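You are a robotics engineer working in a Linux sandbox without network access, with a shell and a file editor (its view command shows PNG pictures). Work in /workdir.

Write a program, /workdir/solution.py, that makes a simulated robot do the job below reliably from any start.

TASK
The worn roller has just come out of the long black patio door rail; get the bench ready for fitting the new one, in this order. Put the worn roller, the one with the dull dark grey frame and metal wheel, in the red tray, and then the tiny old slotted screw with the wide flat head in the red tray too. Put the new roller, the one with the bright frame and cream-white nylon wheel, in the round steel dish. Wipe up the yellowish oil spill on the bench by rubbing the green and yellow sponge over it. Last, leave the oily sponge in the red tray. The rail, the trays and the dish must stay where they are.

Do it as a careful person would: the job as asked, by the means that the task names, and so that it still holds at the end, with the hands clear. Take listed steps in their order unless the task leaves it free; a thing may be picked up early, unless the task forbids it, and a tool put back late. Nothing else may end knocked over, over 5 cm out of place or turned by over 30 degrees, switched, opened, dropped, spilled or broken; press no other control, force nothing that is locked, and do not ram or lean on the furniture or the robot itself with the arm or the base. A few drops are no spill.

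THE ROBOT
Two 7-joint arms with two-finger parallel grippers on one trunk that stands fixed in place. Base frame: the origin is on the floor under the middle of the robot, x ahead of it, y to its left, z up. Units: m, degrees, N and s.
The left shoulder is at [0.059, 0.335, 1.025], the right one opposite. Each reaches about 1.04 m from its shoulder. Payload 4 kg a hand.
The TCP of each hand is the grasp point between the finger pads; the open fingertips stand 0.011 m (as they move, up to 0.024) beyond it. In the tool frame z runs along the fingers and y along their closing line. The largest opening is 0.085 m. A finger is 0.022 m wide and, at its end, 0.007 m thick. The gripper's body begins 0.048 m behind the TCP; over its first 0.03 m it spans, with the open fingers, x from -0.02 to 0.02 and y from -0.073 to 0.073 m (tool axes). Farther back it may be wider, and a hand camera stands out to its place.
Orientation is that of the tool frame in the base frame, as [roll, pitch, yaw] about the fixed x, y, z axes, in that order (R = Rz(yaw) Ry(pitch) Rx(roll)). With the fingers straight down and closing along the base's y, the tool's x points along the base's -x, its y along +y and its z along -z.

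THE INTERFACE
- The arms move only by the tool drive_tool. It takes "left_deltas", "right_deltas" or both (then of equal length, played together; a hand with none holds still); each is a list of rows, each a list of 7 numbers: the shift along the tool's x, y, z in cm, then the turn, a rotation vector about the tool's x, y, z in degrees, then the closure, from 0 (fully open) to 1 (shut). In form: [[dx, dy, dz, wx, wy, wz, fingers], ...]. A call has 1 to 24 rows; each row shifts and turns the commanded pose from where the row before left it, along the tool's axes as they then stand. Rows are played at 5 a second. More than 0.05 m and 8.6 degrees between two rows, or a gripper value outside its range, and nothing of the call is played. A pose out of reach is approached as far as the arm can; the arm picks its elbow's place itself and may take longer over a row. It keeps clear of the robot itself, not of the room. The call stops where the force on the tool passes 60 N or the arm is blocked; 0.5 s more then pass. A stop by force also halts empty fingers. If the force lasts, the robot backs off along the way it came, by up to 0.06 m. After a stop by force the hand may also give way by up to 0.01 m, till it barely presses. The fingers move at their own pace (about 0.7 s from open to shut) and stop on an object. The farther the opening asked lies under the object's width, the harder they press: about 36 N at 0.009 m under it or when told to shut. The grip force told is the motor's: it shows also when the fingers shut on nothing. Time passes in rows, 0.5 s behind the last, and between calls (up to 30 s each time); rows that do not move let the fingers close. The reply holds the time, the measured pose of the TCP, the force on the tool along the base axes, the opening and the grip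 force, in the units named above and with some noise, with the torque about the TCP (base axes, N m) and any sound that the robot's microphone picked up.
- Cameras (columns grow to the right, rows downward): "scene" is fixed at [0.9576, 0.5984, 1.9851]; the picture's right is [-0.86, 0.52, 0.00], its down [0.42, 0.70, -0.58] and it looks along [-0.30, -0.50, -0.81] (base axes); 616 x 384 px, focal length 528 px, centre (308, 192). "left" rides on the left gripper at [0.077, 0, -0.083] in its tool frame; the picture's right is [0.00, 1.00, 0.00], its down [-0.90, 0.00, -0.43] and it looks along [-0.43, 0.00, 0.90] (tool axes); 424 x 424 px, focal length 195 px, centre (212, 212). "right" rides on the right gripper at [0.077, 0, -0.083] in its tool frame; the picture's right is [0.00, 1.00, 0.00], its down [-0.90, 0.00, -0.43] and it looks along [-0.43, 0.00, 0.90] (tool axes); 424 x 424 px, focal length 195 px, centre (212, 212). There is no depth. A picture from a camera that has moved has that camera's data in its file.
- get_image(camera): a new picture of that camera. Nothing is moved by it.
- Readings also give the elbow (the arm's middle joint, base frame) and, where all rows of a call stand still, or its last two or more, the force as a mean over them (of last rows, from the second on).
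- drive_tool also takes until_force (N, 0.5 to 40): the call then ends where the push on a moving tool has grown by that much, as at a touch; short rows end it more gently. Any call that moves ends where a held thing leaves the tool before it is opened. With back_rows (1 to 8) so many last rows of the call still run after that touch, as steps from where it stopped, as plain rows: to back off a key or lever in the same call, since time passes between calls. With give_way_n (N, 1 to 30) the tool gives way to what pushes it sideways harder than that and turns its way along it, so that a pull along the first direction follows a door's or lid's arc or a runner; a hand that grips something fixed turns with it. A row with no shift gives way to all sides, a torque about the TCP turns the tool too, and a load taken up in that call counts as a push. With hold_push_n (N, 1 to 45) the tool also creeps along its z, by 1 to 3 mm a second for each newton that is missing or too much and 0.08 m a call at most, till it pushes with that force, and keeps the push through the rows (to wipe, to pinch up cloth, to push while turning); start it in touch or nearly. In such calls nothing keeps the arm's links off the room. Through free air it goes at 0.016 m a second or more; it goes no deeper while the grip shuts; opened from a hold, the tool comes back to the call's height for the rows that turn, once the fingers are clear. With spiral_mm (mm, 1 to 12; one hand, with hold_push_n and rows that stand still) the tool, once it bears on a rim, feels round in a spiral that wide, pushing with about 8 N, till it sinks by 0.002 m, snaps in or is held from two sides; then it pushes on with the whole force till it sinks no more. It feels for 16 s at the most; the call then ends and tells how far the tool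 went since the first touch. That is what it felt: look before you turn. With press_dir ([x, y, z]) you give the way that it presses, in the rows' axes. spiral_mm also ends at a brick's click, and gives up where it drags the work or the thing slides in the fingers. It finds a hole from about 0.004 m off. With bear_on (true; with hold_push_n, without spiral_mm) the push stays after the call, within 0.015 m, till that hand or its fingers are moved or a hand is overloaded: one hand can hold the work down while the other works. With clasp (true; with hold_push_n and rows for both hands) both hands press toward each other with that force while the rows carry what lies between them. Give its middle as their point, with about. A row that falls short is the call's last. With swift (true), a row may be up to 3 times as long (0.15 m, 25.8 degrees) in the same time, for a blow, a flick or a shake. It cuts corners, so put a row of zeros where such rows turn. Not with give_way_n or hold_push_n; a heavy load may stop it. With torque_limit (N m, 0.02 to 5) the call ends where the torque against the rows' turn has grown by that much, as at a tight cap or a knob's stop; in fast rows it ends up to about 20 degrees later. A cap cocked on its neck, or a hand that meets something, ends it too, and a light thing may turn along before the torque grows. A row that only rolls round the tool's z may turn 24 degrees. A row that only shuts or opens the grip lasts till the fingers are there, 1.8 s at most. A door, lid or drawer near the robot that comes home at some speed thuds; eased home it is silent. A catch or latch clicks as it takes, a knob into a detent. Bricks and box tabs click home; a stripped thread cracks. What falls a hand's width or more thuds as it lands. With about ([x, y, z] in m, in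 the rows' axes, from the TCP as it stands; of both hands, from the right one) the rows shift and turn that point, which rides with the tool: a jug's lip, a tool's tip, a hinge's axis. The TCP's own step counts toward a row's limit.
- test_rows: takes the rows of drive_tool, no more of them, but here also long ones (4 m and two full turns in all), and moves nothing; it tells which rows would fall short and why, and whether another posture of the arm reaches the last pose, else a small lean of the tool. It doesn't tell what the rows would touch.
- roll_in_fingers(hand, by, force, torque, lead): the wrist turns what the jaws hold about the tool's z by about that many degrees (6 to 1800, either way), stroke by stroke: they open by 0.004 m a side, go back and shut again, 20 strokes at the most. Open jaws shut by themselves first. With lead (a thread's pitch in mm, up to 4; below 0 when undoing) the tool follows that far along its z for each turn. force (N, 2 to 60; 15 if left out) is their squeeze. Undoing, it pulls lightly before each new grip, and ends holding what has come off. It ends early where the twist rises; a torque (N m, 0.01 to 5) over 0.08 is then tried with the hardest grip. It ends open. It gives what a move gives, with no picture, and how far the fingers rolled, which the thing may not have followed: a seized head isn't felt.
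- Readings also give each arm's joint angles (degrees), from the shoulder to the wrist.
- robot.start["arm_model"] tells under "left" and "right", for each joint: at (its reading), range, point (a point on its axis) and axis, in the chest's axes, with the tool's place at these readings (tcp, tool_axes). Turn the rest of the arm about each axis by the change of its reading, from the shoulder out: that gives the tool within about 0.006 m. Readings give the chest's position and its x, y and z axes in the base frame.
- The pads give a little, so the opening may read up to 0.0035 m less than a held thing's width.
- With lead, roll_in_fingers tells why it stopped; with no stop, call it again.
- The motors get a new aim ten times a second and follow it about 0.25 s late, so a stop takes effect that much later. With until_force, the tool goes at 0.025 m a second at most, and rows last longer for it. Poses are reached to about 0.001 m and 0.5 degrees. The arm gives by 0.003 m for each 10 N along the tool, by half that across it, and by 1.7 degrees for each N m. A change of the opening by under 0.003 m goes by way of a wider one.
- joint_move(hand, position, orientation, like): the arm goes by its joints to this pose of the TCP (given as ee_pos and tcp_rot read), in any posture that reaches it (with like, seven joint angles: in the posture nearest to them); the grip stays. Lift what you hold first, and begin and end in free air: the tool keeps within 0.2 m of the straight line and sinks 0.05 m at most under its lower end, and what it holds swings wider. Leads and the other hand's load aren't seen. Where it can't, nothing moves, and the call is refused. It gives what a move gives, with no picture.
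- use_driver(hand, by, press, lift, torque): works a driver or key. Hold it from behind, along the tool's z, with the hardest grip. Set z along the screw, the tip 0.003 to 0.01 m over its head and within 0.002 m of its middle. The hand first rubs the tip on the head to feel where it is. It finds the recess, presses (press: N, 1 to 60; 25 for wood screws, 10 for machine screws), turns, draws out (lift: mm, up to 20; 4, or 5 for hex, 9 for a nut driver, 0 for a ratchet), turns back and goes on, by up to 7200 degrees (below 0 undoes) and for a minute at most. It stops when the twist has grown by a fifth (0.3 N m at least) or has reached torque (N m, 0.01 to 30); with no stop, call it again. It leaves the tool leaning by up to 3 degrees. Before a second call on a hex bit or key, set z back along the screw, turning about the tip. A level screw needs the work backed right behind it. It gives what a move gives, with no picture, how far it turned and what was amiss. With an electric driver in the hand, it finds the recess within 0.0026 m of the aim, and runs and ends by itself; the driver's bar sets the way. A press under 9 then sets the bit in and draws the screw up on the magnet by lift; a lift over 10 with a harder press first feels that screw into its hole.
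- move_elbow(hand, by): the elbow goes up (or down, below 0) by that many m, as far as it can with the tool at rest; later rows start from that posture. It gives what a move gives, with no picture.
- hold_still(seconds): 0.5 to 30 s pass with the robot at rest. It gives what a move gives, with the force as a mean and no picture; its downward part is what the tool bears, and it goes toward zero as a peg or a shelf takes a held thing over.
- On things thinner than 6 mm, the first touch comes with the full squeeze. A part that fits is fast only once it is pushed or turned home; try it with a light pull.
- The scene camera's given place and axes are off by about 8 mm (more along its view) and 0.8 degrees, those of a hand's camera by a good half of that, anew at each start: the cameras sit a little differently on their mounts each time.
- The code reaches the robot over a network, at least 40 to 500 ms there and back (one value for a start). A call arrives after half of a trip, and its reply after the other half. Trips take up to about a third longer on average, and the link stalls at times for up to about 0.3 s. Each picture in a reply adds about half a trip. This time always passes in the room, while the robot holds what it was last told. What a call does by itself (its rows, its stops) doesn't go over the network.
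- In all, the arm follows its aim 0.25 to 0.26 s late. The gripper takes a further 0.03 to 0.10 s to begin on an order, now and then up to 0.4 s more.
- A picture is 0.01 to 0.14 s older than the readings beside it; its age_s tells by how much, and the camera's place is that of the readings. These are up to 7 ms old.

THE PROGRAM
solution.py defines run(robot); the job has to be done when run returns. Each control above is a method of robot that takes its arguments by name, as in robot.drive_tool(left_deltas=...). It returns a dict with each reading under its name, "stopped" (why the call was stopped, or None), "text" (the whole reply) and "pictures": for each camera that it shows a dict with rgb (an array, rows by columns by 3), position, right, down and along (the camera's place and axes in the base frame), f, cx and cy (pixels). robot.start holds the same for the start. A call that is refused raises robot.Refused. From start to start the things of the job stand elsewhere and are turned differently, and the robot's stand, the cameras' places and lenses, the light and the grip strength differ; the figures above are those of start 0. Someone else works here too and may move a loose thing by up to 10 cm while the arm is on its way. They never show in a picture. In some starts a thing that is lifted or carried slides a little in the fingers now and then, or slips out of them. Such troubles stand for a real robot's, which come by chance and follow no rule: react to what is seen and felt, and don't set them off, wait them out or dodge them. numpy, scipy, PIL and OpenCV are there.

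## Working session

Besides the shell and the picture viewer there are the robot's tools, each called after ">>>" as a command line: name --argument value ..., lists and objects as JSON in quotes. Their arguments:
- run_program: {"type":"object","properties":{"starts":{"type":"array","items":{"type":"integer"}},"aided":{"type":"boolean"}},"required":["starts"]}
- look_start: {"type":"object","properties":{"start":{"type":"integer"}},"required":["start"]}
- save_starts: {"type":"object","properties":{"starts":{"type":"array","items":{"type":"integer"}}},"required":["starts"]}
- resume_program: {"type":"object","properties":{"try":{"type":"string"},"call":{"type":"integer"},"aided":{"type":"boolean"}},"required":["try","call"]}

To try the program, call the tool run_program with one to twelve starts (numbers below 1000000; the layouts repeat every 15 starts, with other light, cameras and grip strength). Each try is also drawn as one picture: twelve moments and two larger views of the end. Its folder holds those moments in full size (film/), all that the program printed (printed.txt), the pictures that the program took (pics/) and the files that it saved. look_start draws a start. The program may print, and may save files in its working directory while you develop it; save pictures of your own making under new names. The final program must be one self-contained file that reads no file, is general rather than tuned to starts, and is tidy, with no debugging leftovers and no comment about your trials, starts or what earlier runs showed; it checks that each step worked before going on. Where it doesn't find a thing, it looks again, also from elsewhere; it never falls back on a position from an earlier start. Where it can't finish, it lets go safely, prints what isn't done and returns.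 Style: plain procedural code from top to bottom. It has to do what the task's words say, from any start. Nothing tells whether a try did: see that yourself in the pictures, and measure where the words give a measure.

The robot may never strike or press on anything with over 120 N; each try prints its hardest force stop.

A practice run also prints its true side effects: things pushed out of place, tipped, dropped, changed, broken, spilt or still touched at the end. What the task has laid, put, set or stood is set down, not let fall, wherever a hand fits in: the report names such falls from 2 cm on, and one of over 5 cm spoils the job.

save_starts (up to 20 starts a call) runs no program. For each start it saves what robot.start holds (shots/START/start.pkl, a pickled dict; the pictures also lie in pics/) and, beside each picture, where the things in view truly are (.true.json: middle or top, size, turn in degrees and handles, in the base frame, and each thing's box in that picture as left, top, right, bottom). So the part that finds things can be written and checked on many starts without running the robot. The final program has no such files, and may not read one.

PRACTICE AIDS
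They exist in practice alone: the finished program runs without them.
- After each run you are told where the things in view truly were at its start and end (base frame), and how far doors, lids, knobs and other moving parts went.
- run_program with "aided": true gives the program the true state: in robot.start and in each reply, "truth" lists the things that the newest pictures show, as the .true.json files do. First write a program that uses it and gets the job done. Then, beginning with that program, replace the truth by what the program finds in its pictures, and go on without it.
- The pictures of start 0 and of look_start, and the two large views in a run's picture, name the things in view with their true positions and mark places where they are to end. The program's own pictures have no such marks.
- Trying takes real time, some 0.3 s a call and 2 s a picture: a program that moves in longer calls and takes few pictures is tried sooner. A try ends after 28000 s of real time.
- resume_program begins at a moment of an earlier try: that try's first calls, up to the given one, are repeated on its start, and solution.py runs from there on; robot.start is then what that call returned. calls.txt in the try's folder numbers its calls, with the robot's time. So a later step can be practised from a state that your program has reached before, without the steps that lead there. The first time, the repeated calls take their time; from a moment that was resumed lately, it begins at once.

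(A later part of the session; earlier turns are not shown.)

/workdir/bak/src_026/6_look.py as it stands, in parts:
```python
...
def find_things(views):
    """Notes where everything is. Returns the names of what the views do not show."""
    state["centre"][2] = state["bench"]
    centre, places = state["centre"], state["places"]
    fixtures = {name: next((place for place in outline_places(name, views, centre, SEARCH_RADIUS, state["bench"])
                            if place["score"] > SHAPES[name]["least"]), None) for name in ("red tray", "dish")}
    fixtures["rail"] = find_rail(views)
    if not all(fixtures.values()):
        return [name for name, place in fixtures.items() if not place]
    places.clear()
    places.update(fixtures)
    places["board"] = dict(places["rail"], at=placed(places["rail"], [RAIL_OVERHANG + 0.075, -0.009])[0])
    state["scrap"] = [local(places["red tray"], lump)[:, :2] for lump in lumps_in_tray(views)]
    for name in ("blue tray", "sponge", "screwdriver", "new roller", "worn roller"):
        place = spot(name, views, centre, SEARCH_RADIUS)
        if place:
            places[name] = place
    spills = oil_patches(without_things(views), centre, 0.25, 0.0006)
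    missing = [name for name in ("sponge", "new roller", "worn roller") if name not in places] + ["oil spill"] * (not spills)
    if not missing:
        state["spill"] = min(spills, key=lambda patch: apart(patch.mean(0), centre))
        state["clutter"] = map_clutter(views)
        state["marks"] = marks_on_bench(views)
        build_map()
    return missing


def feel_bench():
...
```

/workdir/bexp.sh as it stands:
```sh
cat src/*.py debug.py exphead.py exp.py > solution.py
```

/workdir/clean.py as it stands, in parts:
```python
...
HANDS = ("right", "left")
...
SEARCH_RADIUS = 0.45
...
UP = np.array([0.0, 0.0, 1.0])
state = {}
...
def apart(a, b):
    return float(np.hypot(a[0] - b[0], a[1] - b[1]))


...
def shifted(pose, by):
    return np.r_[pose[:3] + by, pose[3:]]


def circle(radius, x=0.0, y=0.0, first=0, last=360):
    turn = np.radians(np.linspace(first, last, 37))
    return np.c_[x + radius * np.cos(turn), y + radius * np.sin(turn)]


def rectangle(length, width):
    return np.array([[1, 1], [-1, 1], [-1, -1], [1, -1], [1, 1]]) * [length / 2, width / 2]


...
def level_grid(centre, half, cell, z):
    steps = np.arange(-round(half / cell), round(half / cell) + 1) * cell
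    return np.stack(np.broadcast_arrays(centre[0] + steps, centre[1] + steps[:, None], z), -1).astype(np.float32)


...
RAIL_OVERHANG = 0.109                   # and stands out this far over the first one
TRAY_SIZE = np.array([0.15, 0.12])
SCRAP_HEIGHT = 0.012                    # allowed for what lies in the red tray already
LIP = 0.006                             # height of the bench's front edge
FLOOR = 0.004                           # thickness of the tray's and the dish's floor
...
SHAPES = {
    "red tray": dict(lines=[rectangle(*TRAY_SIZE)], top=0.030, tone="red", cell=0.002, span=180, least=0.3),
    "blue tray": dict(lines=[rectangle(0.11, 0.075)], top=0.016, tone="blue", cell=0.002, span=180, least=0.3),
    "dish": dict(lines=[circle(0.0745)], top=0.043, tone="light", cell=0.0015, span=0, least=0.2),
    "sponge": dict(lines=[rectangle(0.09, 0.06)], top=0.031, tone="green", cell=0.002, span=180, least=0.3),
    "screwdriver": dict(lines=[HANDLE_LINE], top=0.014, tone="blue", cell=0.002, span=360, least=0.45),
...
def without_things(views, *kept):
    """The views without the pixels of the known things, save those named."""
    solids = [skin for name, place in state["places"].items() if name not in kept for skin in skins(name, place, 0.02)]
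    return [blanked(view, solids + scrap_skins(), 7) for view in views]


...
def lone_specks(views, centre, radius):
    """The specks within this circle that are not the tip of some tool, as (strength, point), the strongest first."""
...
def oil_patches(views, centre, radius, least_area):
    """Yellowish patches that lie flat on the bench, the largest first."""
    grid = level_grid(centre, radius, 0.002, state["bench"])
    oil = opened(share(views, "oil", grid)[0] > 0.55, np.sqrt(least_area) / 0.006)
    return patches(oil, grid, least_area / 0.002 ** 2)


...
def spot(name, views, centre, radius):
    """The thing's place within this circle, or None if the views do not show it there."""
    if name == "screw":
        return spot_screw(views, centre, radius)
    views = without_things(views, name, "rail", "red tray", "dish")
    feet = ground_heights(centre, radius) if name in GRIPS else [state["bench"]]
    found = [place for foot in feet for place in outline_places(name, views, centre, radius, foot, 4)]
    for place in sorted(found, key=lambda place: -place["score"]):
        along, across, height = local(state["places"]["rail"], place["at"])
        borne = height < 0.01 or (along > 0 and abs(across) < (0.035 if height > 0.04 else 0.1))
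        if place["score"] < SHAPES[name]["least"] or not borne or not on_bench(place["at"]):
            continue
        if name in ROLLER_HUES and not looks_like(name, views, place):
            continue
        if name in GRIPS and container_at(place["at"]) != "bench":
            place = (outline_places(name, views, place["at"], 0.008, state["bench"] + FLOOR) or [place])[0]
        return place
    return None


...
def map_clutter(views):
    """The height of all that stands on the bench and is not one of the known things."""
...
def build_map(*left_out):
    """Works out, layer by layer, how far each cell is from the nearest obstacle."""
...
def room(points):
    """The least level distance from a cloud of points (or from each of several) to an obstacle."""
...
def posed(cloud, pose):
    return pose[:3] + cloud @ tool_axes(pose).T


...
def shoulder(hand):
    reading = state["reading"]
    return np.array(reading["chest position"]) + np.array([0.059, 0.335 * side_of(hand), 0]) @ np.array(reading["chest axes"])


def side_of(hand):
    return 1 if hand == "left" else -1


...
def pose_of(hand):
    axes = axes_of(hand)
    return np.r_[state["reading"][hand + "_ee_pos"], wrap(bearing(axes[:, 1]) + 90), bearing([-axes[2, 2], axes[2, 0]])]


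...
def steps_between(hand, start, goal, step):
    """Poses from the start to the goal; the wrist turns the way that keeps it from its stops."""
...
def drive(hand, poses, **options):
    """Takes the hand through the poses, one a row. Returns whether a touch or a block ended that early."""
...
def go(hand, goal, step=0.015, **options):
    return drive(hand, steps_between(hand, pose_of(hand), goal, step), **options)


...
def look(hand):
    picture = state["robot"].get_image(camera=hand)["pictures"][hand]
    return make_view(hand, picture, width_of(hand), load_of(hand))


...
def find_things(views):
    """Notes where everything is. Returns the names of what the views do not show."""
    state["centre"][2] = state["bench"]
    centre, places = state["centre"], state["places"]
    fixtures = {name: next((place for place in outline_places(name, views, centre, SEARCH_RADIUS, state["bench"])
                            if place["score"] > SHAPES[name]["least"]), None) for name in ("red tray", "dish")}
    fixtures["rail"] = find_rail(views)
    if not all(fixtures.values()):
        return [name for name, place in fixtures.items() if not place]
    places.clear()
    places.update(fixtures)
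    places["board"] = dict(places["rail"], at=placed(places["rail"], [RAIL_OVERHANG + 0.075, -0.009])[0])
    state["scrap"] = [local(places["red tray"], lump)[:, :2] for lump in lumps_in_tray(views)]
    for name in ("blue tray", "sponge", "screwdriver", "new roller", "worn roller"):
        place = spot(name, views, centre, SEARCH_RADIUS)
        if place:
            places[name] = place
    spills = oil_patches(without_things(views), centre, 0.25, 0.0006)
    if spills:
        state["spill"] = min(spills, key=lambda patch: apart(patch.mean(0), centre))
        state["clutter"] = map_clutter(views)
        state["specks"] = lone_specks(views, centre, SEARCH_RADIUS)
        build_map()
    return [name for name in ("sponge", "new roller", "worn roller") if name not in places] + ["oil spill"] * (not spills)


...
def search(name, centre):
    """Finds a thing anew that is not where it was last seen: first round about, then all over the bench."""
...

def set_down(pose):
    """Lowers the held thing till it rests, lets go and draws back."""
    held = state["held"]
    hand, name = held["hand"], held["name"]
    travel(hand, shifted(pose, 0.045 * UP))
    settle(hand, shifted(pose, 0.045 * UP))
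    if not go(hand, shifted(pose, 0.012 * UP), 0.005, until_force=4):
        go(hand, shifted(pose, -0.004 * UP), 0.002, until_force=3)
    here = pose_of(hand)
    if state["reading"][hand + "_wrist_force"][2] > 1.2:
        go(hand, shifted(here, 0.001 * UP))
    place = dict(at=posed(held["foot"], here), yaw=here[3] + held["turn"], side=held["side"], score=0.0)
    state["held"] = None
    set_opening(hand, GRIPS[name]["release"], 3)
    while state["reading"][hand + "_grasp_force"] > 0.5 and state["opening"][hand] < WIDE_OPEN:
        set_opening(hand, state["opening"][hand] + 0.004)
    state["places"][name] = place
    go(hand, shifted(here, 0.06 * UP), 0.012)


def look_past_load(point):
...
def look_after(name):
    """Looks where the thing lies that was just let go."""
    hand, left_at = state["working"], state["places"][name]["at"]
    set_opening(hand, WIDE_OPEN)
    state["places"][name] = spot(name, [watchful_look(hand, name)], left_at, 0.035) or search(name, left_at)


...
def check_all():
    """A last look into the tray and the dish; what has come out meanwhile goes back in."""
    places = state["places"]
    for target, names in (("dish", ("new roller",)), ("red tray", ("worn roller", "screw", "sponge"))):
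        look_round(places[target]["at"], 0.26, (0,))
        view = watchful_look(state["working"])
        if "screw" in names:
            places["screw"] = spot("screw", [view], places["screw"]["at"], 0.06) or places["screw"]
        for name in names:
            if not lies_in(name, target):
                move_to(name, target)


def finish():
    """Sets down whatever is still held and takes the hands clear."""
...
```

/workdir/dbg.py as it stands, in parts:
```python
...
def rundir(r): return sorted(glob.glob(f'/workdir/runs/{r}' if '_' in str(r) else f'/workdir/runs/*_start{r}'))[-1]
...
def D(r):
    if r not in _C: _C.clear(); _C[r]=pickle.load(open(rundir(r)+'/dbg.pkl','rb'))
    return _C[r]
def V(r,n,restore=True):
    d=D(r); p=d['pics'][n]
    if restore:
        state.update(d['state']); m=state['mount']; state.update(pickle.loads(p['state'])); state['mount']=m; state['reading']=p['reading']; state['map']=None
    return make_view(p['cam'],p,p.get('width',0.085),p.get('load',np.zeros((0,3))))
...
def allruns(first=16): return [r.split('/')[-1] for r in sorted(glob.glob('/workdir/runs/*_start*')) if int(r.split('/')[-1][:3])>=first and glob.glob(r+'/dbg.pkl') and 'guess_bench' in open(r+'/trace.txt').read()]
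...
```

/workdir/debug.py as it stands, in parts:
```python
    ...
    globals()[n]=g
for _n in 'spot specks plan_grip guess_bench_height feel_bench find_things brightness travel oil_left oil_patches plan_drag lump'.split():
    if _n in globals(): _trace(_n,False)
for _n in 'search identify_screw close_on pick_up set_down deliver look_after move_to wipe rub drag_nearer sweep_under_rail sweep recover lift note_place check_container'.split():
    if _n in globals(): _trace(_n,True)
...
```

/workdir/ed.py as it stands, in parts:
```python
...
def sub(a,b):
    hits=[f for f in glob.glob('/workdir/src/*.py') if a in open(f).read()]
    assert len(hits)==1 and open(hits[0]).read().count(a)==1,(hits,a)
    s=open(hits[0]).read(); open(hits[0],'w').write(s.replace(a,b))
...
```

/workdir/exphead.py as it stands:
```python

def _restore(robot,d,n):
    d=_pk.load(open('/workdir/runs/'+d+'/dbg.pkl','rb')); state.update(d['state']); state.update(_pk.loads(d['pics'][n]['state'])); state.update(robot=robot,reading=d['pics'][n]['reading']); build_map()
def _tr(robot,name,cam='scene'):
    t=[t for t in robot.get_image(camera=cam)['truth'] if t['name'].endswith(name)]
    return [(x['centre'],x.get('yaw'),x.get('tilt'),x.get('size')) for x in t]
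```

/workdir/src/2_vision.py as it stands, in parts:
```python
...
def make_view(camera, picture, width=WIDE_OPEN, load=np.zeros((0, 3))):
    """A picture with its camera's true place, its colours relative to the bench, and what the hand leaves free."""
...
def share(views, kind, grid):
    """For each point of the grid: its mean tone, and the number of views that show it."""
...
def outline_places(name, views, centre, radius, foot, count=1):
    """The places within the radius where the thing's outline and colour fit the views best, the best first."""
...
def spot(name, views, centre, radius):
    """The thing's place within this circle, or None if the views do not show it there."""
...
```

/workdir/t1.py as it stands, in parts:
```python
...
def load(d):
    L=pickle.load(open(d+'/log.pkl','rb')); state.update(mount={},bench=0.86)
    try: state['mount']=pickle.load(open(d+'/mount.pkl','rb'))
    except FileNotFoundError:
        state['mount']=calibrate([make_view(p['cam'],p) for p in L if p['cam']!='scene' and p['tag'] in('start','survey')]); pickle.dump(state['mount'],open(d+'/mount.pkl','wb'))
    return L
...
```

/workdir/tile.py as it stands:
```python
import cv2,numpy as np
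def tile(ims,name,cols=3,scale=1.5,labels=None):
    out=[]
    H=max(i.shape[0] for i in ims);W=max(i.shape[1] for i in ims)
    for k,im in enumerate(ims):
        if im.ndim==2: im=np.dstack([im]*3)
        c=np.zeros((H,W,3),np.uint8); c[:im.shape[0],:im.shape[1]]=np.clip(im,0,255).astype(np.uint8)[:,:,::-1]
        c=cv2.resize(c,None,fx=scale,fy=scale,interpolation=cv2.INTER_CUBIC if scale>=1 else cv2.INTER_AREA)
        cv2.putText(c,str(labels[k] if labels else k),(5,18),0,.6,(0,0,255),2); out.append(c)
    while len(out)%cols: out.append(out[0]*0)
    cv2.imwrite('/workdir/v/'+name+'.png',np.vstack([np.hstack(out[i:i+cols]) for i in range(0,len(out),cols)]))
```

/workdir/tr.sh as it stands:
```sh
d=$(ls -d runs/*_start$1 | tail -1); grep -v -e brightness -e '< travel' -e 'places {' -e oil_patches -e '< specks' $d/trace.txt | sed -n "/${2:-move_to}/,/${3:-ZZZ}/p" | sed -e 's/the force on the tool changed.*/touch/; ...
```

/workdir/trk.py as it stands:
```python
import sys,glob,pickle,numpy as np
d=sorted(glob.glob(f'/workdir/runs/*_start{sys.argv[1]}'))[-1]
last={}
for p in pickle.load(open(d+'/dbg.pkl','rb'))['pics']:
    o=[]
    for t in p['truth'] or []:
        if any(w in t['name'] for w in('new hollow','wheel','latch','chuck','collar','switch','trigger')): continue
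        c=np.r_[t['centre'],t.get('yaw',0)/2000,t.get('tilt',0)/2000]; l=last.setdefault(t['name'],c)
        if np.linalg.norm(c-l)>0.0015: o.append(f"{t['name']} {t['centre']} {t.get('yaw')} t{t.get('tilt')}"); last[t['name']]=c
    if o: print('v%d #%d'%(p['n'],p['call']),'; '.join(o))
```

```bash
cd /workdir; cat src/5_plan.py src/3_map.py
```

```text
# ---------------------------------------------------------------- planning grips and where to set things down

def pad_pose(point, heading, pitch, width, depth):
    """The pose that has the pads' middle at the point and their lowest corner this far under it."""
    slope = np.tan(np.radians(max(pitch, 0.01)))
    front = min(depth / slope, 0.022 * np.hypot(1, slope) - depth * slope)
    corner = point - spin(heading) @ [(front - depth * slope) / 2, 0, depth]
    pose = np.r_[corner, heading, pitch]
    return shifted(pose, -tool_axes(pose) @ [-0.011, 0, finger_reach(width)])


def strain(hand, pose):
    """A cost for leaning, twisting and stretching."""
    stretch = ramp(np.linalg.norm(wrist_offset(hand, pose)), LONGEST_SPAN - 0.035, LONGEST_SPAN)
    return 0.5 * pose[4] + abs(wrap(pose[3] - outward(hand, pose))) ** 2 / 900 + 14 * stretch


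def tightness(gap):
    return 80 * (1 - ramp(gap, 0.0, 0.012)) ** 3


def possible_grips(name, place, offsets=(0,)):
    """All clear ways to grip the thing, this far off the pads' middle, the cheapest first."""
    grip = GRIPS[name]
    headings = np.arange(0, 360, 15) + state["places"]["rail"]["yaw"] if name == "screw" else place["yaw"] + np.array([0, 180])
    point = placed(place, grip["at"], grip["height"])[0]
    grips = []
    for hand, heading, pitch, offset in product(HANDS, headings, range(0, 63, 10 if name == "screw" else 4), offsets):
        pose = pad_pose(point + spin(heading) @ [offset, 0, 0], heading, pitch, grip["width"], grip["depth"])
        if not reachable(hand, pose):
            continue
        shut_gap = room(posed(hand_points(grip["width"]), pose))
        effort = strain(hand, pose) + (abs(wrap(heading - pose_of(hand)[3])) / 20 if state["working"] == hand else 8)
        options = []
        for slack, way in product((0.028, 0.018, 0.01), (-tool_axes(pose)[:, 2], UP)):
            opening = min(grip["width"] + slack, WIDE_OPEN)
            track = np.vstack([np.outer([0, 0.01, 0.02, 0.035, HOVER], way), way * HOVER + 0.025 * UP])
            gap = min(shut_gap, room(low_part(posed(hand_points(opening), pose)) + track[:, None]).min())
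            if gap > 0.003:
                options.append(dict(hand=hand, pose=pose, opening=opening, way=way,
                                    cost=effort + tightness(gap) + 800 * (0.028 - slack)))
        grips += sorted(options, key=lambda option: option["cost"])[:1]
    return sorted(grips, key=lambda option: option["cost"])


def holding(name, hand, pose):
    """What is known of the thing once this hand has gripped it in this pose."""
    place, axes = state["places"][name], tool_axes(pose)
    return dict(name=name, hand=hand, pitch=pose[4], turn=place["yaw"] - pose[3], side=place["side"],
                foot=(place["at"] - pose[:3]) @ axes, cloud=(np.vstack(skins(name, place)) - pose[:3]) @ axes)


def carrying_pose(held, point, goal, yaw, dip=0.0):
    """The pose that has this point of the held thing at the goal, with the thing's x turned and dipping so."""
    pose = np.r_[0, 0, 0, yaw - held["turn"], held["pitch"]]
    in_tool = held["foot"] + spin(yaw) @ point @ tool_axes(pose)
    pose[4] -= dip * np.cos(np.radians(held["turn"]))
    return shifted(pose, goal - tool_axes(pose) @ in_tool)


def landing_spots(name, target, load):
    """Points where the middle of the load may come to lie, and a cost for each."""
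    if target == "bench":
        spots = level_grid(state["centre"], 0.3, 0.025, state["bench"]).reshape(-1, 3).astype(float)
        spots = spots[on_bench(spots, 0.12) & (np.linalg.norm(spots - state["spill"].mean(0), axis=1) > 0.1)]
        far = np.min([np.linalg.norm(spots[:, :2] - shoulder(hand)[:2], axis=1) for hand in HANDS], axis=0)
        return spots, 400 * np.maximum(far - 0.66, 0) + 60 * np.linalg.norm(spots - state["centre"], axis=1)
    place = state["places"][target]
    if target == "dish":
        offsets = level_grid([0, 0], 0.015, 0.005, 0).reshape(-1, 3)[:, :2]
        return placed(place, offsets, FLOOR), 600 * np.linalg.norm(offsets, axis=1)
    # The small things go to the end of the tray that holds scrap already; the other end is kept for the sponge.
    corner = np.where(sum(piece.sum(0) for piece in state["scrap"]) < 0, -1, 1)
    half = np.ptp((load @ spin(place["yaw"]))[:, :2], axis=0) / 2
    offsets = level_grid([0, 0], 0.06, 0.002, 0).reshape(-1, 3)[:, :2]
    offsets = offsets[(abs(offsets) < TRAY_SIZE / 2 - half).all(1)]
    along, across = (offsets * corner).T
    if name == "sponge":
        cost = 300 * (along + 0.04) + 300 * abs(across)
    else:
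        cost = 5000 * np.maximum(0.012 + half[0] - along, 0) + 700 * abs(across - (0.036 if name == "screw" else -0.02))
    return placed(place, offsets, FLOOR), cost


def room_round(cloud, origins):
    """The cloud's distance from the nearest obstacle at each of these origins, which are on one level."""
    return room(low_part(cloud + origins[0]) - origins[0] + origins[:, None])


def plan_landing(held, target):
    """The cheapest clear pose in which the held thing rests level in the target, and its cost."""
    hand, grip = held["hand"], GRIPS[held["name"]]
    if target == "home":
        pose = carrying_pose(held, np.zeros(3), state["home"]["at"], state["home"]["yaw"])
        return (pose, strain(hand, pose)) if apart(pose, within_reach(hand, pose)) < 0.01 else (None, np.inf)
    best, best_cost = None, np.inf
    for heading in state["places"]["red tray"]["yaw"] + np.arange(0, 360, 15):
        turned = np.r_[0, 0, 0, heading, held["pitch"]]
        load = posed(held["cloud"], turned)
        spots, costs = landing_spots(held["name"], target, load)
        origins = spots - np.r_[(load.min(0) + load.max(0))[:2] / 2, load[:, 2].min()]
        origins, costs = origins[np.argsort(costs)[:500]], np.sort(costs)[:500]
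        if not any(reachable(hand, shifted(turned, origin)) for origin in origins[::20]):
            continue
        released, shut, squeezing = (posed(hand_points(width), turned)
                                     for width in (grip["release"], grip["width"], grip["width"] - 0.005))
        gaps = room_round(np.vstack([released, load + 0.002 * UP]), origins) - (0.012 if target == "bench" else 0)
        least_gaps = room_round(np.vstack([shut, squeezing, load + 0.014 * UP]) + 0.004 * UP, origins)
        if (held["name"], target) == ("sponge", "red tray"):        # it is soft, and may lie over the roller's edge
            costs = np.where(least_gaps > 0.001, costs + (tightness(gaps) + tightness(least_gaps)) / 2, np.inf)
        else:
            costs = np.where(np.minimum(gaps, least_gaps) > 0.001, costs + tightness(gaps), np.inf)
        for k in np.argsort(costs)[:60]:
            pose = shifted(turned, origins[k])
            if costs[k] < best_cost and reachable(hand, pose) and reachable(hand, shifted(pose, 0.035 * UP)):
                cost = costs[k] + strain(hand, shifted(pose, 0.035 * UP))
                if cost < best_cost:
                    best, best_cost = pose, cost
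    return best, best_cost


def plan_sweep(held):
    """Poses that slip the screwdriver's tip under the rail next to the board and sweep it out past the end."""
    hand, rail = held["hand"], state["places"]["rail"]
    fingers = hand_points(GRIPS["screwdriver"]["width"])
    inner, clear = RAIL_OVERHANG - 0.013, RAIL_WIDTH / 2 + 0.015
    poses, gaps = [], []
    for depth in SWEEP_DEPTHS:
        outer = -0.044 + depth / 3
        stations = [[inner, clear], [inner, -depth], [outer, -depth], [outer + 0.012, -depth], [outer + 0.012, clear]]
        stroke = [carrying_pose(held, [SHAFT_LENGTH, 0, 0.0135], tip, rail["yaw"] - 86, 9.5)
                  for tip in placed(rail, stations, 0.005)]
        gaps += [room(posed(fingers, pose)) for pose in stroke]
        gaps += [room(posed(held["cloud"], pose) + 0.003 * UP) for pose in stroke[2:]]
        poses += stroke
    if all(reachable(hand, pose) for pose in poses) and min(gaps) > 0.003:
        return poses, max(strain(hand, pose) for pose in poses)
    return None, np.inf


def plan_grip(name, target):
    """The best grip with which the thing gets to the target, else one that brings it to a handier spot."""
    build_map(name)
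    grips = possible_grips(name, state["places"][name])
    if name == "screw" and not grips:
        grips = possible_grips(name, state["places"][name], (-0.0065, 0.0065))
    for goal in (target, "bench"):
        best, best_cost, tried = None, np.inf, set()
        for grip in grips:
            kind = grip["hand"], grip["pose"][4], 0 if name == "screw" else grip["pose"][3]
            if kind in tried or grip["cost"] + 0.5 * grip["pose"][4] > best_cost:
                continue
            tried.add(kind)
            held = holding(name, grip["hand"], grip["pose"])
            cost = grip["cost"] + (plan_sweep(held) if goal == "rail" else plan_landing(held, goal))[1]
            if cost < best_cost:
                best, best_cost = dict(grip, goal=goal), cost
        if best:
            return best
    return None


def pressing_track(name, place, shift, turn):
    """Poses in which the fingertips, pressing on the thing's top, shift and turn it by so much."""
    top, opening = placed(place, GRIPS[name]["handle"], SHAPES[name]["top"])[0], GRIPS[name]["spread"]
    for pitch, offset, hand in product(range(0, 63, 6), (0, -15, 15, -30, 30), HANDS):
        heading = outward(hand, top) + offset
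        first = pad_pose(top, heading, pitch, opening, 0.0005)
        last = pad_pose(top + shift, heading + turn, pitch, opening, 0.0005)
        if reachable(hand, first) and reachable(hand, last):
            track = [first] + steps_between(hand, first, last, 0.007)
            if all(room(posed(hand_points(opening), pose) - 0.004 * UP) > 0.004 for pose in track):
                return hand, track
    return None


def plan_drag(name):
    """A short slide over the bench after which the thing can be gripped well: the hand and its poses."""
    build_map(name)
    place = state["places"][name]
    slides = [(length, turn, spin(way) @ [length, 0, 0]) for length in (0, 0.03, 0.06, 0.1, 0.15)
              for way in range(0, 360 if length else 1, 20) for turn in (0, -25, 25, -45, 45)]
    needed = min(0.008, room(skins(name, place)[0] + 0.001 * UP))
    best, best_cost = None, np.inf
    for length, turn, shift in slides:
        effort = 250 * length + 0.1 * abs(turn)
        stages = [dict(place, at=place["at"] + part * shift, yaw=place["yaw"] + part * turn) for part in np.linspace(0.2, 1, 9)]
        if (effort + 15 > best_cost or not effort or not on_bench(stages[-1]["at"], 0.06)
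                or min(room(skins(name, stage)[0] + 0.001 * UP) for stage in stages) < max(needed, 0.002)):
            continue
        drag = pressing_track(name, place, shift, turn)
        if drag:
            far = 300 + 1000 * apart(stages[-1]["at"], shoulder(nearest_hand(place["at"])))
            cost = effort + min([far] + [grip["cost"] for grip in possible_grips(name, stages[-1])])
            if cost < best_cost:
                best, best_cost = drag, cost
    return best


# ---------------------------------------------------------------- the map of what is in the way

def map_grid():
    return level_grid(state["centre"], MAP_HALF, MAP_CELL, state["bench"])


def map_cells(points):
    cells = np.round((points[..., :2] - state["centre"][:2] + MAP_HALF) / MAP_CELL)
    return np.clip(cells, 0, round(2 * MAP_HALF / MAP_CELL)).astype(np.int32)


def map_mask(points, margin=0.0):
    """The map's cells under the convex hull of the points."""
    mask = np.zeros((round(2 * MAP_HALF / MAP_CELL) + 1,) * 2, np.uint8)
    cv2.fillConvexPoly(mask, cv2.convexHull(map_cells(points)), 1)
    return cv2.dilate(mask, disc(margin / MAP_CELL)) > 0


def map_clutter(views):
    """The height of all that stands on the bench and is not one of the known things."""
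    grid, places = map_grid(), state["places"]
    clear_views = without_things(views)
    height = np.zeros(grid.shape[:2], np.float32)
    for z in np.arange(0.003, 0.054, 0.005):
        other, count = share(clear_views, "other", grid + np.float32(z * UP))
        height[(other > (0.4 if z < 0.01 else 0.75)) & (count > 1)] = z + 0.003
    for name in set(places) - {"rail"}:
        height[map_mask(skins(name, places[name])[0], 0.02 if name == "board" else 0.008)] = 0
    height[map_mask(placed(places["rail"], rectangle(0.11, 0.09) + [0.04, 0]))] = 0
    height[~on_bench(grid, 0.012)] = 0
    for patch in patches(height > 0, grid, 1):
        if np.ptp(patch, axis=0).max() < 0.02:
            height[map_mask(patch)] = 0
    height[map_mask(state["spill"], 0.006)] = 0.001
    return height


def clear_clutter(name, place):
    """A thing that was moved during the first look round was taken for clutter at its new place."""
    state["clutter"][map_mask(skins(name, place)[0], SHAPES[name]["top"] / 2) & (state["clutter"] > 0.001)] = 0


def build_map(*left_out):
    """Works out, layer by layer, how far each cell is from the nearest obstacle."""
    grid, places = map_grid(), state["places"]
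    height = state["clutter"].copy()
    for name in set(places) - {"rail", *left_out}:
        x, y, _ = np.moveaxis(local(places[name], grid), -1, 0)
        if name == "red tray":
            inset = np.minimum(TRAY_SIZE[0] / 2 - abs(x), TRAY_SIZE[1] / 2 - abs(y))
            height = np.maximum(height, np.interp(inset, [-0.001, 0.004], [0.03, 0.03], left=0, right=FLOOR))
        elif name == "dish":
            height = np.maximum(height, np.interp(np.hypot(x, y), [0.048, 0.069, 0.077], [FLOOR, 0.043, 0.043], right=0))
        else:
            for skin in skins(name, places[name]):
                height = np.maximum(height, map_mask(skin) * (skin[:, 2].max() - state["bench"]))
    for skin in scrap_skins():
        height[map_mask(skin, 0.002)] = SCRAP_HEIGHT
    height = np.maximum(height, LIP * ~on_bench(grid, 0.0))
    under_rail = np.any([map_mask(skin) for skin in skins("rail", places["rail"])], axis=0)
    layers = [np.zeros(height.shape, np.float32)]
    for z in np.arange(MAP_LAYERS) * MAP_CELL:
        solid = (height > z + 1e-4) | (under_rail & (RAIL_GAP - 0.003 < z < RAIL_TOP - 1e-4))
        layers.append(np.minimum(cv2.distanceTransform((~solid).astype(np.uint8), cv2.DIST_L2, 5), 100) * MAP_CELL)
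    state["map"] = np.array(layers + [layers[0] + 0.2])


def room(points):
    """The least level distance from a cloud of points (or from each of several) to an obstacle."""
    if state["map"] is None:
        return np.where(points[..., 2].min(-1) > state["bench"] + 0.1, 0.2, 0.0)
    cells = map_cells(points)
    layers = np.clip((points[..., 2] - state["bench"]) // MAP_CELL + 1, 0, MAP_LAYERS + 1).astype(int)
    return state["map"][layers, cells[..., 1], cells[..., 0]].min(-1, initial=0.2)


def posed(cloud, pose):
    return pose[:3] + cloud @ tool_axes(pose).T


def low_part(points):
    return points[points[:, 2] < state["bench"] + MAP_LAYERS * MAP_CELL]
```

```bash
cd /workdir; cat runs/034_start151/pics/160_left.json; echo; cat > t20.py <<'E'
from dbg import *
import json
V('032_start151',29)
place=state['places']['sponge']; print(place)
ims=[]
for f in sorted(glob.glob('runs/03[34]_start151/pics/*_left.png')):
    j=json.load(open(f[:-3]+'json')); 
    p=dict(D('032_start151')['pics'][29]); p['rgb']=cv2.imread(f)[...,::-1].copy()
    for k in ('position','right','down','along'):
        if k in j: p[k]=j[k]
    v=make_view('left',p,0.069); ims.append(p['rgb'])
    print(f[5:8],f[-12:-9],np.round(v['eye'][2],3),[round(outline_places('sponge',[v],place['at'],0.02,place['at'][2]+r)[0]['score'],2) for r in (-0.01,-0.005,0,0.005,0.01,0.015,0.02,0.025)])
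tile(ims,'o1',6,0.7)
E
python t20.py
```

```text
{"position": [0.4267, 0.7743, 1.0133], "right": [0.7061, -0.7082, 0.0013], "down": [-0.6586, -0.656, 0.3686], "along": [-0.2602, -0.2611, -0.9296], "f": 194.9, "cx": 212.0, "cy": 212.0, "age_s": 0.046}
{'at': array([0.3781, 0.7262, 0.8674]), 'yaw': np.float64(225.08170952388326), 'side': 1, 'score': 0.0}
033 159 1.063 [np.float64(0.32), np.float64(0.31), np.float64(0.37), np.float64(0.39), np.float64(0.29), np.float64(0.27), np.float64(0.27), np.float64(0.25)]
033 162 1.005 [np.float64(0.23), np.float64(0.24), np.float64(0.39), np.float64(0.34), np.float64(0.21), np.float64(0.2), np.float64(0.18), np.float64(0.17)]
033 164 1.026 [np.float64(0.25), np.float64(0.24), np.float64(0.24), np.float64(0.24), np.float64(0.36), np.float64(0.3), np.float64(0.26), np.float64(0.21)]
033 167 1.002 [np.float64(0.22), np.float64(0.22), np.float64(0.37), np.float64(0.33), np.float64(0.19), np.float64(0.18), np.float64(0.17), np.float64(0.15)]
033 169 1.026 [np.float64(0.26), np.float64(0.25), np.float64(0.42), np.float64(0.45), np.float64(0.27), np.float64(0.24), np.float64(0.22), np.float64(0.21)]
034 158 1.004 [np.float64(0.23), np.float64(0.23), np.float64(0.38), np.float64(0.36), np.float64(0.21), np.float64(0.19), np.float64(0.18), np.float64(0.16)]
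034 160 1.025 [np.float64(0.26), np.float64(0.25), np.float64(0.26), np.float64(0.33), np.float64(0.36), np.float64(0.31), np.float64(0.24), np.float64(0.21)]
034 163 1.025 [np.float64(0.26), np.float64(0.25), np.float64(0.26), np.float64(0.33), np.float64(0.36), np.float64(0.31), np.float64(0.23), np.float64(0.21)]
034 168 1.004 [np.float64(0.23), np.float64(0.24), np.float64(0.37), np.float64(0.36), np.float64(0.21), np.float64(0.18), np.float64(0.18), np.float64(0.16)]
034 170 1.025 [np.float64(0.26), np.float64(0.26), np.float64(0.41), np.float64(0.44), np.float64(0.25), np.float64(0.22), np.float64(0.21), np.float64(0.22)]
034 172 1.0 [np.float64(0.22), np.float64(0.24), np.float64(0.37), np.float64(0.32), np.float64(0.2), np.float64(0.18), np.float64(0.17), np.float64(0.15)]
034 174 1.025 [np.float64(0.25), np.float64(0.26), np.float64(0.41), np.float64(0.43), np.float64(0.26), np.float64(0.23), np.float64(0.2), np.float64(0.21)]
```

```bash
cd /workdir; cat > t20.py <<'E'
from dbg import *
import json
def area(v):
    place=state['places']['sponge']
    grid=level_grid(place['at'],0.1,0.002,place['at'][2]+0.031)
    return round(float((share([v],'green',grid)[0]>0.5).sum()*0.002**2/0.0054),2)
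V('032_start151',29)
for f in sorted(glob.glob('runs/03[34]_start151/pics/*_left.png')):
    j=json.load(open(f[:-3]+'json')); 
    p=dict(D('032_start151')['pics'][29]); p['rgb']=cv2.imread(f)[...,::-1].copy()
    for k in ('position','right','down','along'):
        if k in j: p[k]=j[k]
    v=make_view('left',p,0.069)
    print(f[5:8],f[-12:-9],np.round(v['eye'][2],3),area(v))
o=[]
for r in allruns(24):
    L=open(rundir(r)+'/trace.txt').read().split('\n')
    for k,l in enumerate(L):
        if '> look_after sponge' in l:
            n=int([x for x in L[k:] if ' pic v' in x][0].split(' pic v')[1].split()[0])
            v=V(r,n); o.append((r[9:],area(v),round((state['places']['sponge']['at'][2]-state['bench'])*1000)))
print(o)
E
python t20.py
```

```text
033 159 1.063 2.12
033 162 1.005 1.0
033 164 1.026 1.23
033 167 1.002 0.99
033 169 1.026 1.05
034 158 1.004 1.01
034 160 1.025 1.16
034 163 1.025 1.16
034 168 1.004 1.01
034 170 1.025 1.05
034 172 1.0 0.99
034 174 1.025 1.04
[('120', 1.04, 8), ('122', 1.07, 6), ('123', 1.05, 8), ('124', 1.04, 7), ('125', 1.05, 8), ('126', 1.05, 8), ('121', 1.01, 8), ('127', 1.04, 7), ('128', 1.03, 7), ('129', 1.06, 7), ('130', 1.04, 2), ('130', 1.02, 4), ('130', 1.03, 3), ('130', 1.01, 4), ('130', 1.01, 4), ('130', 1.01, 4), ('130', 1.01, 4), ('131', 1.02, 7), ('132', 1.07, 7), ('134', 1.01, 3), ('134', 1.05, 7), ('130', 1.04, 6), ('133', 1.04, 7), ('135', 1.04, 8), ('136', 1.05, 7), ('137', 1.03, 8), ('138', 1.06, 6), ('139', 1.06, 6), ('140', 1.11, 9), ('141', 1.05, 7), ('142', 1.07, 7), ('140', 1.04, 7), ('144', 1.07, 7), ('143', 1.05, 8), ('144', 1.06, 6), ('145', 1.05, 7), ('146', 1.04, 7), ('147', 1.05, 7), ('149', 1.04, 7), ('148', 1.07, 7), ('163', 1.06, 7), ('171', 1.07, 7), ('178', 1.06, 7), ('186', 1.05, 7), ('150', 1.07,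 7), ('151', 2.3, 8), ('152', 1.02, 8), ('153', 1.02, 7), ('154', 1.07, 7), ('155', 1.03, 7), ('156', 1.05, 7), ('157', 1.06, 7), ('158', 1.05, 7), ('159', 1.04, 7), ('161', 1.07, 7), ('162', 1.05, 7)]
```

```bash
cd /workdir; cat ed.py; python - <<'E'
from ed import *
sub('''def set_down(pose):''','''def sponge_comes_along(hand):
    """Whether the sponge looks larger than it would if it still lay where it was let go."""
    foot = state["places"]["sponge"]["at"]
    green = share([look(hand)], "green", level_grid(foot, 0.1, 0.002, foot[2] + SHAPES["sponge"]["top"]))[0] > 0.5
    return green.sum() * 0.002 ** 2 > 1.18 * SPONGE_SIZE.prod()


def part_from_sponge(hand, pose):
    """Draws the opened fingers up. If the foam catches on one, they go back down and wriggle free."""
    for twist in (4, 6, 8, 10):
        go(hand, shifted(pose, 0.025 * UP), 0.008)
        if not sponge_comes_along(hand):
            return
        go(hand, shifted(pose, -0.004 * UP), 0.004, until_force=3)
        drive(hand, [pose_of(hand) + [0, 0, 0, turn, 0] for turn in (twist, twist, -twist, -twist, 0)], until_force=4)


def set_down(pose):''')
sub('''    state["places"][name] = place
    go(hand, shifted(here, 0.06 * UP), 0.012)''','''    state["places"][name] = place
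    if name == "sponge":
        part_from_sponge(hand, here)
    go(hand, shifted(here, 0.06 * UP), 0.012)''')
sub('TRAY_SIZE = np.array([0.15, 0.12])\n','TRAY_SIZE = np.array([0.15, 0.12])\nSPONGE_SIZE = np.array([0.09, 0.06])\n')
sub('rectangle(0.09, 0.06)','rectangle(*SPONGE_SIZE)')
sub('''        if "screw" in names:
            places["screw"] = spot("screw", [view], places["screw"]["at"], 0.06) or places["screw"]
        for name in names:
''','''        for name in names:
            known, may_be_hidden = places[name], name in ("worn roller", "screw")
            seen = spot(name, [view], known["at"], 0.06 if name == "screw" else 0.012)
            places[name] = seen or (known if may_be_hidden else search(name, known["at"]))
''')
E
sed -i 's/ recover lift note_place check_container/ recover lift note_place check_container part_from_sponge/; s/plan_drag lump/plan_drag lump sponge_comes_along/' debug.py
cat > exp.py <<'E'
def _run(robot):
    _restore(robot,'032_start151',29)
    state['reading']=robot.start; state['held']=None; state['opening']['left']=0.069
    h='left'; here=pose_of(h)
    part_from_sponge(h,here)
    go(h, shifted(here, 0.06 * UP), 0.012)
    look_after('sponge'); check_all(); finish()
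E
sh bexp.sh
```

```text
import glob
def sub(a,b):
    hits=[f for f in glob.glob('/workdir/src/*.py') if a in open(f).read()]
    assert len(hits)==1 and open(hits[0]).read().count(a)==1,(hits,a)
    s=open(hits[0]).read(); open(hits[0],'w').write(s.replace(a,b))
def fn(name,text):
    """replace a whole top-level function"""
    import re
    for f in glob.glob('/workdir/src/*.py'):
        s=open(f).read(); m=re.search(r'^def %s\(.*?(?=^\S|\Z)'%name,s,re.S|re.M)
        if m:
            open(f,'w').write(s[:m.start()]+(text.strip('\n')+'\n\n\n' if text else '')+s[m.end():]); return
    raise KeyError(name)
```

>>> resume_program --try "032_start151" --call 128 --aided true

```text
start 151: the program ran to its end; ended at 311 s after 16 calls; force stops 0; side effects: none; picture: runs/035_start151/film.png
truly, at the start (base frame, m): worn door roller middle [0.307, 0.495, 0.918], turned -25.0 degrees; red scrap tray middle [0.396, 0.707, 0.875], turned -45.0 degrees; old slotted screw middle [0.319, 0.665, 0.868], turned -155.0 degrees; new nylon roller middle [0.768, 0.679, 0.867], turned -18.0 degrees; parts dish middle [0.532, 0.271, 0.882], turned -179.0 degrees; sponge middle [0.53, 0.63, 0.876]; worn wheel at the rail's vice end middle [0.285, 0.496, 0.918], turned to 0.0 degrees (shut 0.0, open 360.0); deck board offcut middle [0.215, 0.617, 0.872], turned -45.0 degrees; driver chuck middle [0.659, 0.124, 0.885], turned to -0.0 degrees (shut 0.0, open 360.0); torque collar middle [0.677, 0.103, 0.885], turned to 80.0 degrees (shut 0.0, open 240.0); direction switch middle [0.69, 0.045, 0.885], slid to 0.014 (shut 0.0, open 0.014)
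truly, at the end (base frame, m): worn door roller middle [0.416, 0.683, 0.871], turned 16.0 degrees; red scrap tray middle [0.395, 0.707, 0.875], turned -44.0 degrees; old slotted screw middle [0.435, 0.721, 0.872], turned -154.0 degrees; new nylon roller middle [0.543, 0.277, 0.871], turned -1.0 degrees; parts dish middle [0.532, 0.271, 0.882], turned -179.0 degrees; sponge middle [0.382, 0.731, 0.88]; deck board offcut middle [0.215, 0.617, 0.872], turned -45.0 degrees; worn wheel at the rail's vice end middle [0.398, 0.668, 0.871], turned to 3.5 degrees (shut 0.0, open 360.0); nylon roller wheel middle [0.522, 0.268, 0.871], turned to 2.6 degrees (shut 0.0, open 360.0); old hollow rivet middle [0.459, 0.7, 0.866], turned -44.0 degrees; new hollow rivet middle [0.592, 0.689, 0.866], turned -127.0 degrees
truly, parts that move: worn wheel at the rail's vice end turns from 0 (shut) to 360 (open) degrees: 0 at the start, 0 to 3.5 on the way, 3.5 at the end; driver chuck turns from 0 (shut) to 360 (open) degrees: -0 at the start, -0 to -0 on the way, -0 at the end; torque collar turns from 0 (shut) to 240 (open) degrees: 80 at the start, 80 to 80 on the way, 80 at the end; direction switch slides from 0 (shut) to 14 (open) mm: 14 at the start, 14 to 14 on the way, 14 at the end; pliers handle turns from 0 (shut) to 26 (open) degrees: 11 at the start, 11 to 11 on the way, 11 at the end; nylon roller wheel turns from 0 (shut) to 360 (open) degrees: 2.6 at the start, 2.6 to 2.6 on the way, 2.6 at the end; driver trigger slides from 0 (shut) to 8 (open) mm: -0 at the start, -0 to -0 on the way, -0 at the end; orange front battery latch turns from 0 (shut) to 7 (open) degrees: -0 at the start, -0 to -0 on the way, -0 at the end
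```

```bash
cd /workdir; sh tr.sh 151 part_from | grep -v -e 'spot blue' -e screwdriver | head -50; python trk.py 151
```

```text
> part_from_sponge left [ 0.3772 0.7246 0.9035 45. 3.8 ]
 #1 left 4 t 290.4 [0.3772, 0.7245, 0.9285] F [0.5, 0.0, -0.2] w 0.0689 g 0.1 
 #2 pic v0 left
 < sponge_comes_along left => True 
 #3 left 8 uf=3 t 292.9 [0.3778, 0.7255, 0.9002] F [-0.7, -0.8, 0.4] w 0.0689 g 0.2 
 #4 left 5 uf=4 t 294.5 [0.3776, 0.7247, 0.899] F [-1.1, 0.1, -0.2] w 0.0689 g 0.1 
 #5 left 4 t 296.0 [0.377, 0.725, 0.9299] F [-0.2, -0.3, 0.4] w 0.0689 g 0.1 
 #6 pic v1 left
 < sponge_comes_along left => False 
< part_from_sponge => None (24.5s)
#7 left 3 t 297.4 [0.3762, 0.7242, 0.9635] F [0.5, 0.2, -0.3] w 0.0689 g 0.0 
> look_after sponge
 #8 left 3 t 298.9 [0.3764, 0.7241, 0.9634] F [0.0, -0.4, 0.5] w 0.0848 g 0.0 
 #9 pic v2 left
 < spot red tray [v2] [0.3955 0.707 0.8596] 0.008 => {at=[0.3947 0.7069 0.8596] score=0.4835 yaw=135.6} 
 < spot worn roller [v2] [0.4154 0.6822 0.8636] 0.008 => {at=[0.4153 0.6819 0.8636] score=0.3179 yaw=17.28} 
 < spot worn roller [v2] [0.4154 0.6822 0.8636] 0.12 => {at=[0.4153 0.6819 0.8636] score=0.3179 yaw=17.28} 
 < spot sponge [v2] [0.3781 0.7262 0.8674] 0.035 => {at=[0.3816 0.733 0.8636] score=0.3786 yaw=44.24} 
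< look_after => None 
 #10 left 14 t 303.2 [0.5566, 0.2693, 1.0218] F [0.0, 0.2, 0.6] w 0.0848 g 0.0 
#11 pic v3 left
#12 pic v4 left
< spot dish [v4] [0.5314 0.2718 0.8596] 0.008 => {at=[0.5312 0.271 0.8596] score=0.469 yaw=0} 
< spot new roller [v4] [0.5425 0.276 0.8636] 0.008 => {at=[0.5423 0.276 0.8636] score=0.4934 yaw=-0.7002} 
< spot new roller [v4] [0.5425 0.276 0.8636] 0.012 => {at=[0.5423 0.276 0.8636] score=0.4934 yaw=-0.7002} 
 #13 left 13 t 307.6 [0.4104, 0.7278, 1.0209] F [-0.2, -0.1, 0.6] w 0.0848 g 0.1 
#14 pic v5 left
#15 pic v6 left
< spot red tray [v6] [0.3955 0.707 0.8596] 0.008 => {at=[0.3946 0.7077 0.8596] score=0.3684 yaw=135.3} 
< spot red tray [v6] [0.3955 0.707 0.8596] 0.12 => {at=[0.3946 0.7077 0.8596] score=0.3684 yaw=135.3} 
< spot sponge [v6] [0.3816 0.733 0.8636] 0.008 => {at=[0.3813 0.7325 0.8636] score=0.3939 yaw=44.22} 
< spot worn roller [v6] [0.4154 0.6822 0.8636] 0.008 => {at=[0.4156 0.6817 0.8636] score=0.4615 yaw=15.45} 
< spot worn roller [v6] [0.4154 0.6822 0.8636] 0.012 => {at=[0.4156 0.6817 0.8636] score=0.4614 yaw=15.41} 
< spot screw [v6] [0.4355 0.7188 0.8636] 0.06 => {at=[0.4347 0.7196 0.8636] score=0.5561 yaw=24.82} 
< spot sponge [v6] [0.3816 0.733 0.8636] 0.012 => {at=[0.3813 0.7325 0.8636] score=0.3938 yaw=44.24} 
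 #16 left 9 t 310.9 [0.3604, 0.4501, 1.1612] F [-0.6, -0.3, 0.0] w 0.0848 g 0.2 
v1 #6 sponge [0.382, 0.731, 0.88] None tNone
```

```bash
cd /workdir; sh build.sh; awk 'length>120{print FILENAME":"FNR": "$0}' src/*.py; python -m pyflakes clean.py 2>&1 | head; python - <<'E'
import re,ast
s=open('/workdir/clean.py').read()
t=ast.parse(s)
names=[n.name for n in t.body if isinstance(n,(ast.FunctionDef,ast.ClassDef))]+[x.id for n in t.body if isinstance(n,ast.Assign) for y in n.targets for x in ast.walk(y) if isinstance(x,ast.Name)]
print([n for n in names if len(re.findall(r'\b%s\b'%n,s))<2], len(s.split('\n')))
E
cat build.sh
```

```text
src/1_head.py:29: SURVEY = [(-0.2, 0.23, 45, 25), (0.02, 0.26, -45, 15), (0.21, 0.18, 0, 30), (0.01, 0.05, 60, 15), (-0.19, 0.04, -10, 35)]
src/1_head.py:148: ROLLER_GRIP = dict(at=[-0.0195, -0.0063], height=0.008, depth=0.0055, width=0.0415, squeeze=0, least=0.02, release=0.047,
src/1_head.py:170:         (0.0135, [[y + 0.001, z - 0.037], [y + 0.024, z - 0.037], [y + 0.032, z - 0.05], [0.062 + y / 6, -0.064 - y / 2],
src/1_head.py:172:         (0.0195, [[y + 0.002, z - 0.039], [y + 0.013, z - 0.039], [y + 0.013, z - 0.049], [0.02, -0.083], [0.007, -0.078]])]
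src/2_vision.py:313:     """1 if the view shows a small mark here that joins on to nothing, -1 if it shows part of something larger, else 0."""
src/2_vision.py:362:     parts = np.vstack([circle(0.006, -0.015, 0.005), circle(0.006, 0.002, 0.004)]), circle(0.0135, -0.0208, -0.0096, 140, 320)
src/3_map.py:53:             height = np.maximum(height, np.interp(np.hypot(x, y), [0.048, 0.069, 0.077], [FLOOR, 0.043, 0.043], right=0))
src/4_motion.py:5:     return np.array(reading["chest position"]) + np.array([0.059, 0.335 * side_of(hand), 0]) @ np.array(reading["chest axes"])
src/4_motion.py:138:             if all(room(posed(cloud, pose) - 0.015 * UP) > 0.015 for pose in [first] + steps_between(hand, first, last, 0.015)):
src/5_plan.py:25:     headings = np.arange(0, 360, 15) + state["places"]["rail"]["yaw"] if name == "screw" else place["yaw"] + np.array([0, 180])
src/5_plan.py:187:         stages = [dict(place, at=place["at"] + part * shift, yaw=place["yaw"] + part * turn) for part in np.linspace(0.2, 1, 9)]
src/6_look.py:61:     return [name for name in ("sponge", "new roller", "worn roller") if name not in places] + ["oil spill"] * (not spills)
python3.13: No module named pyflakes
['run'] 1666
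cat src/*.py debug.py > solution.py; cat src/*.py > clean.py
```

```bash
cd /workdir; python - <<'E'
from ed import *
sub('''(0.21, 0.18, 0, 30), (0.01, 0.05, 60, 15), (-0.19''','''(0.21, 0.18, 0, 30), (0.01, 0.05, 60, 15),
          (-0.19''')
sub('''least=0.02, release=0.047,
                   handle''','''least=0.02,
                   release=0.047, handle''')
sub('''[y + 0.032, z - 0.05], [0.062 + y / 6, -0.064 - y / 2],
                  [0.035''','''[y + 0.032, z - 0.05],
                  [0.062 + y / 6, -0.064 - y / 2], [0.035''')
sub('''[y + 0.013, z - 0.049], [0.02''','''[y + 0.013, z - 0.049],
                  [0.02''')
sub('''"""1 if the view shows a small mark here that joins on to nothing, -1 if it shows part of something larger, else 0."""''','''"""1 if the view shows a small mark here that joins on to nothing, -1 if part of something larger, else 0."""''')
sub('''    parts = np.vstack([circle(0.006, -0.015, 0.005), circle(0.006, 0.002, 0.004)]), circle(0.0135, -0.0208, -0.0096, 140, 320)
    colours = []
    for part in parts:''','''    frame = np.vstack([circle(0.006, -0.015, 0.005), circle(0.006, 0.002, 0.004)])
    wheel = circle(0.0135, -0.0208, -0.0096, 140, 320)
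    colours = []
    for part in (frame, wheel):''')
sub('''            height = np.maximum(height, np.interp(np.hypot(x, y), [0.048, 0.069, 0.077], [FLOOR, 0.043, 0.043], right=0))''','''            radius = np.hypot(x, y)
            height = np.maximum(height, np.interp(radius, [0.048, 0.069, 0.077], [FLOOR, 0.043, 0.043], right=0))''')
sub('''    reading = state["reading"]
    return np.array(reading["chest position"]) + np.array([0.059, 0.335 * side_of(hand), 0]) @ np.array(reading["chest axes"])''','''    chest, axes = np.array(state["reading"]["chest position"]), np.array(state["reading"]["chest axes"])
    return chest + np.array([0.059, 0.335 * side_of(hand), 0]) @ axes''')
sub('''            if all(room(posed(cloud, pose) - 0.015 * UP) > 0.015 for pose in [first] + steps_between(hand, first, last, 0.015)):''','''            route = [first] + steps_between(hand, first, last, 0.015)
            if all(room(posed(cloud, pose) - 0.015 * UP) > 0.015 for pose in route):''')
sub('''    headings = np.arange(0, 360, 15) + state["places"]["rail"]["yaw"] if name == "screw" else place["yaw"] + np.array([0, 180])
''','''    if name == "screw":
        headings, pitches = state["places"]["rail"]["yaw"] + np.arange(0, 360, 15), range(0, 63, 10)
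    else:
        headings, pitches = place["yaw"] + np.array([0, 180]), range(0, 63, 4)
''')
sub('''product(HANDS, headings, range(0, 63, 10 if name == "screw" else 4), offsets)''','''product(HANDS, headings, pitches, offsets)''')
sub('''yaw=place["yaw"] + part * turn) for part in np.linspace(0.2, 1, 9)]''','''yaw=place["yaw"] + part * turn)
                  for part in np.linspace(0.2, 1, 9)]''')
sub('''    spills = oil_patches(without_things(views), centre, 0.25, 0.0006)
    if spills:
        state["spill"] = min(spills, key=lambda patch: apart(patch.mean(0), centre))
        state["clutter"] = map_clutter(views)
        state["specks"] = lone_specks(views, centre, SEARCH_RADIUS)
        build_map()
    return [name for name in ("sponge", "new roller", "worn roller") if name not in places] + ["oil spill"] * (not spills)''','''    missing = [name for name in ("sponge", "new roller", "worn roller") if name not in places]
    spills = oil_patches(without_things(views), centre, 0.25, 0.0006)
    if not spills:
        return missing + ["oil spill"]
    state["spill"] = min(spills, key=lambda patch: apart(patch.mean(0), centre))
    state["clutter"] = map_clutter(views)
    state["specks"] = lone_specks(views, centre, SEARCH_RADIUS)
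    build_map()
    return missing''')
import glob,re
fs=sorted(glob.glob('src/*.py'))
for f in fs:
    s=re.sub(r'\n{4,}','\n\n\n',open(f).read()).rstrip('\n')
    open(f,'w').write(s+('\n' if f==fs[-1] else '\n\n\n'))
E
sh build.sh; awk 'length>120' clean.py; python -c "import clean"; cp -r src bak/src_036
```

```text
(no output)
```

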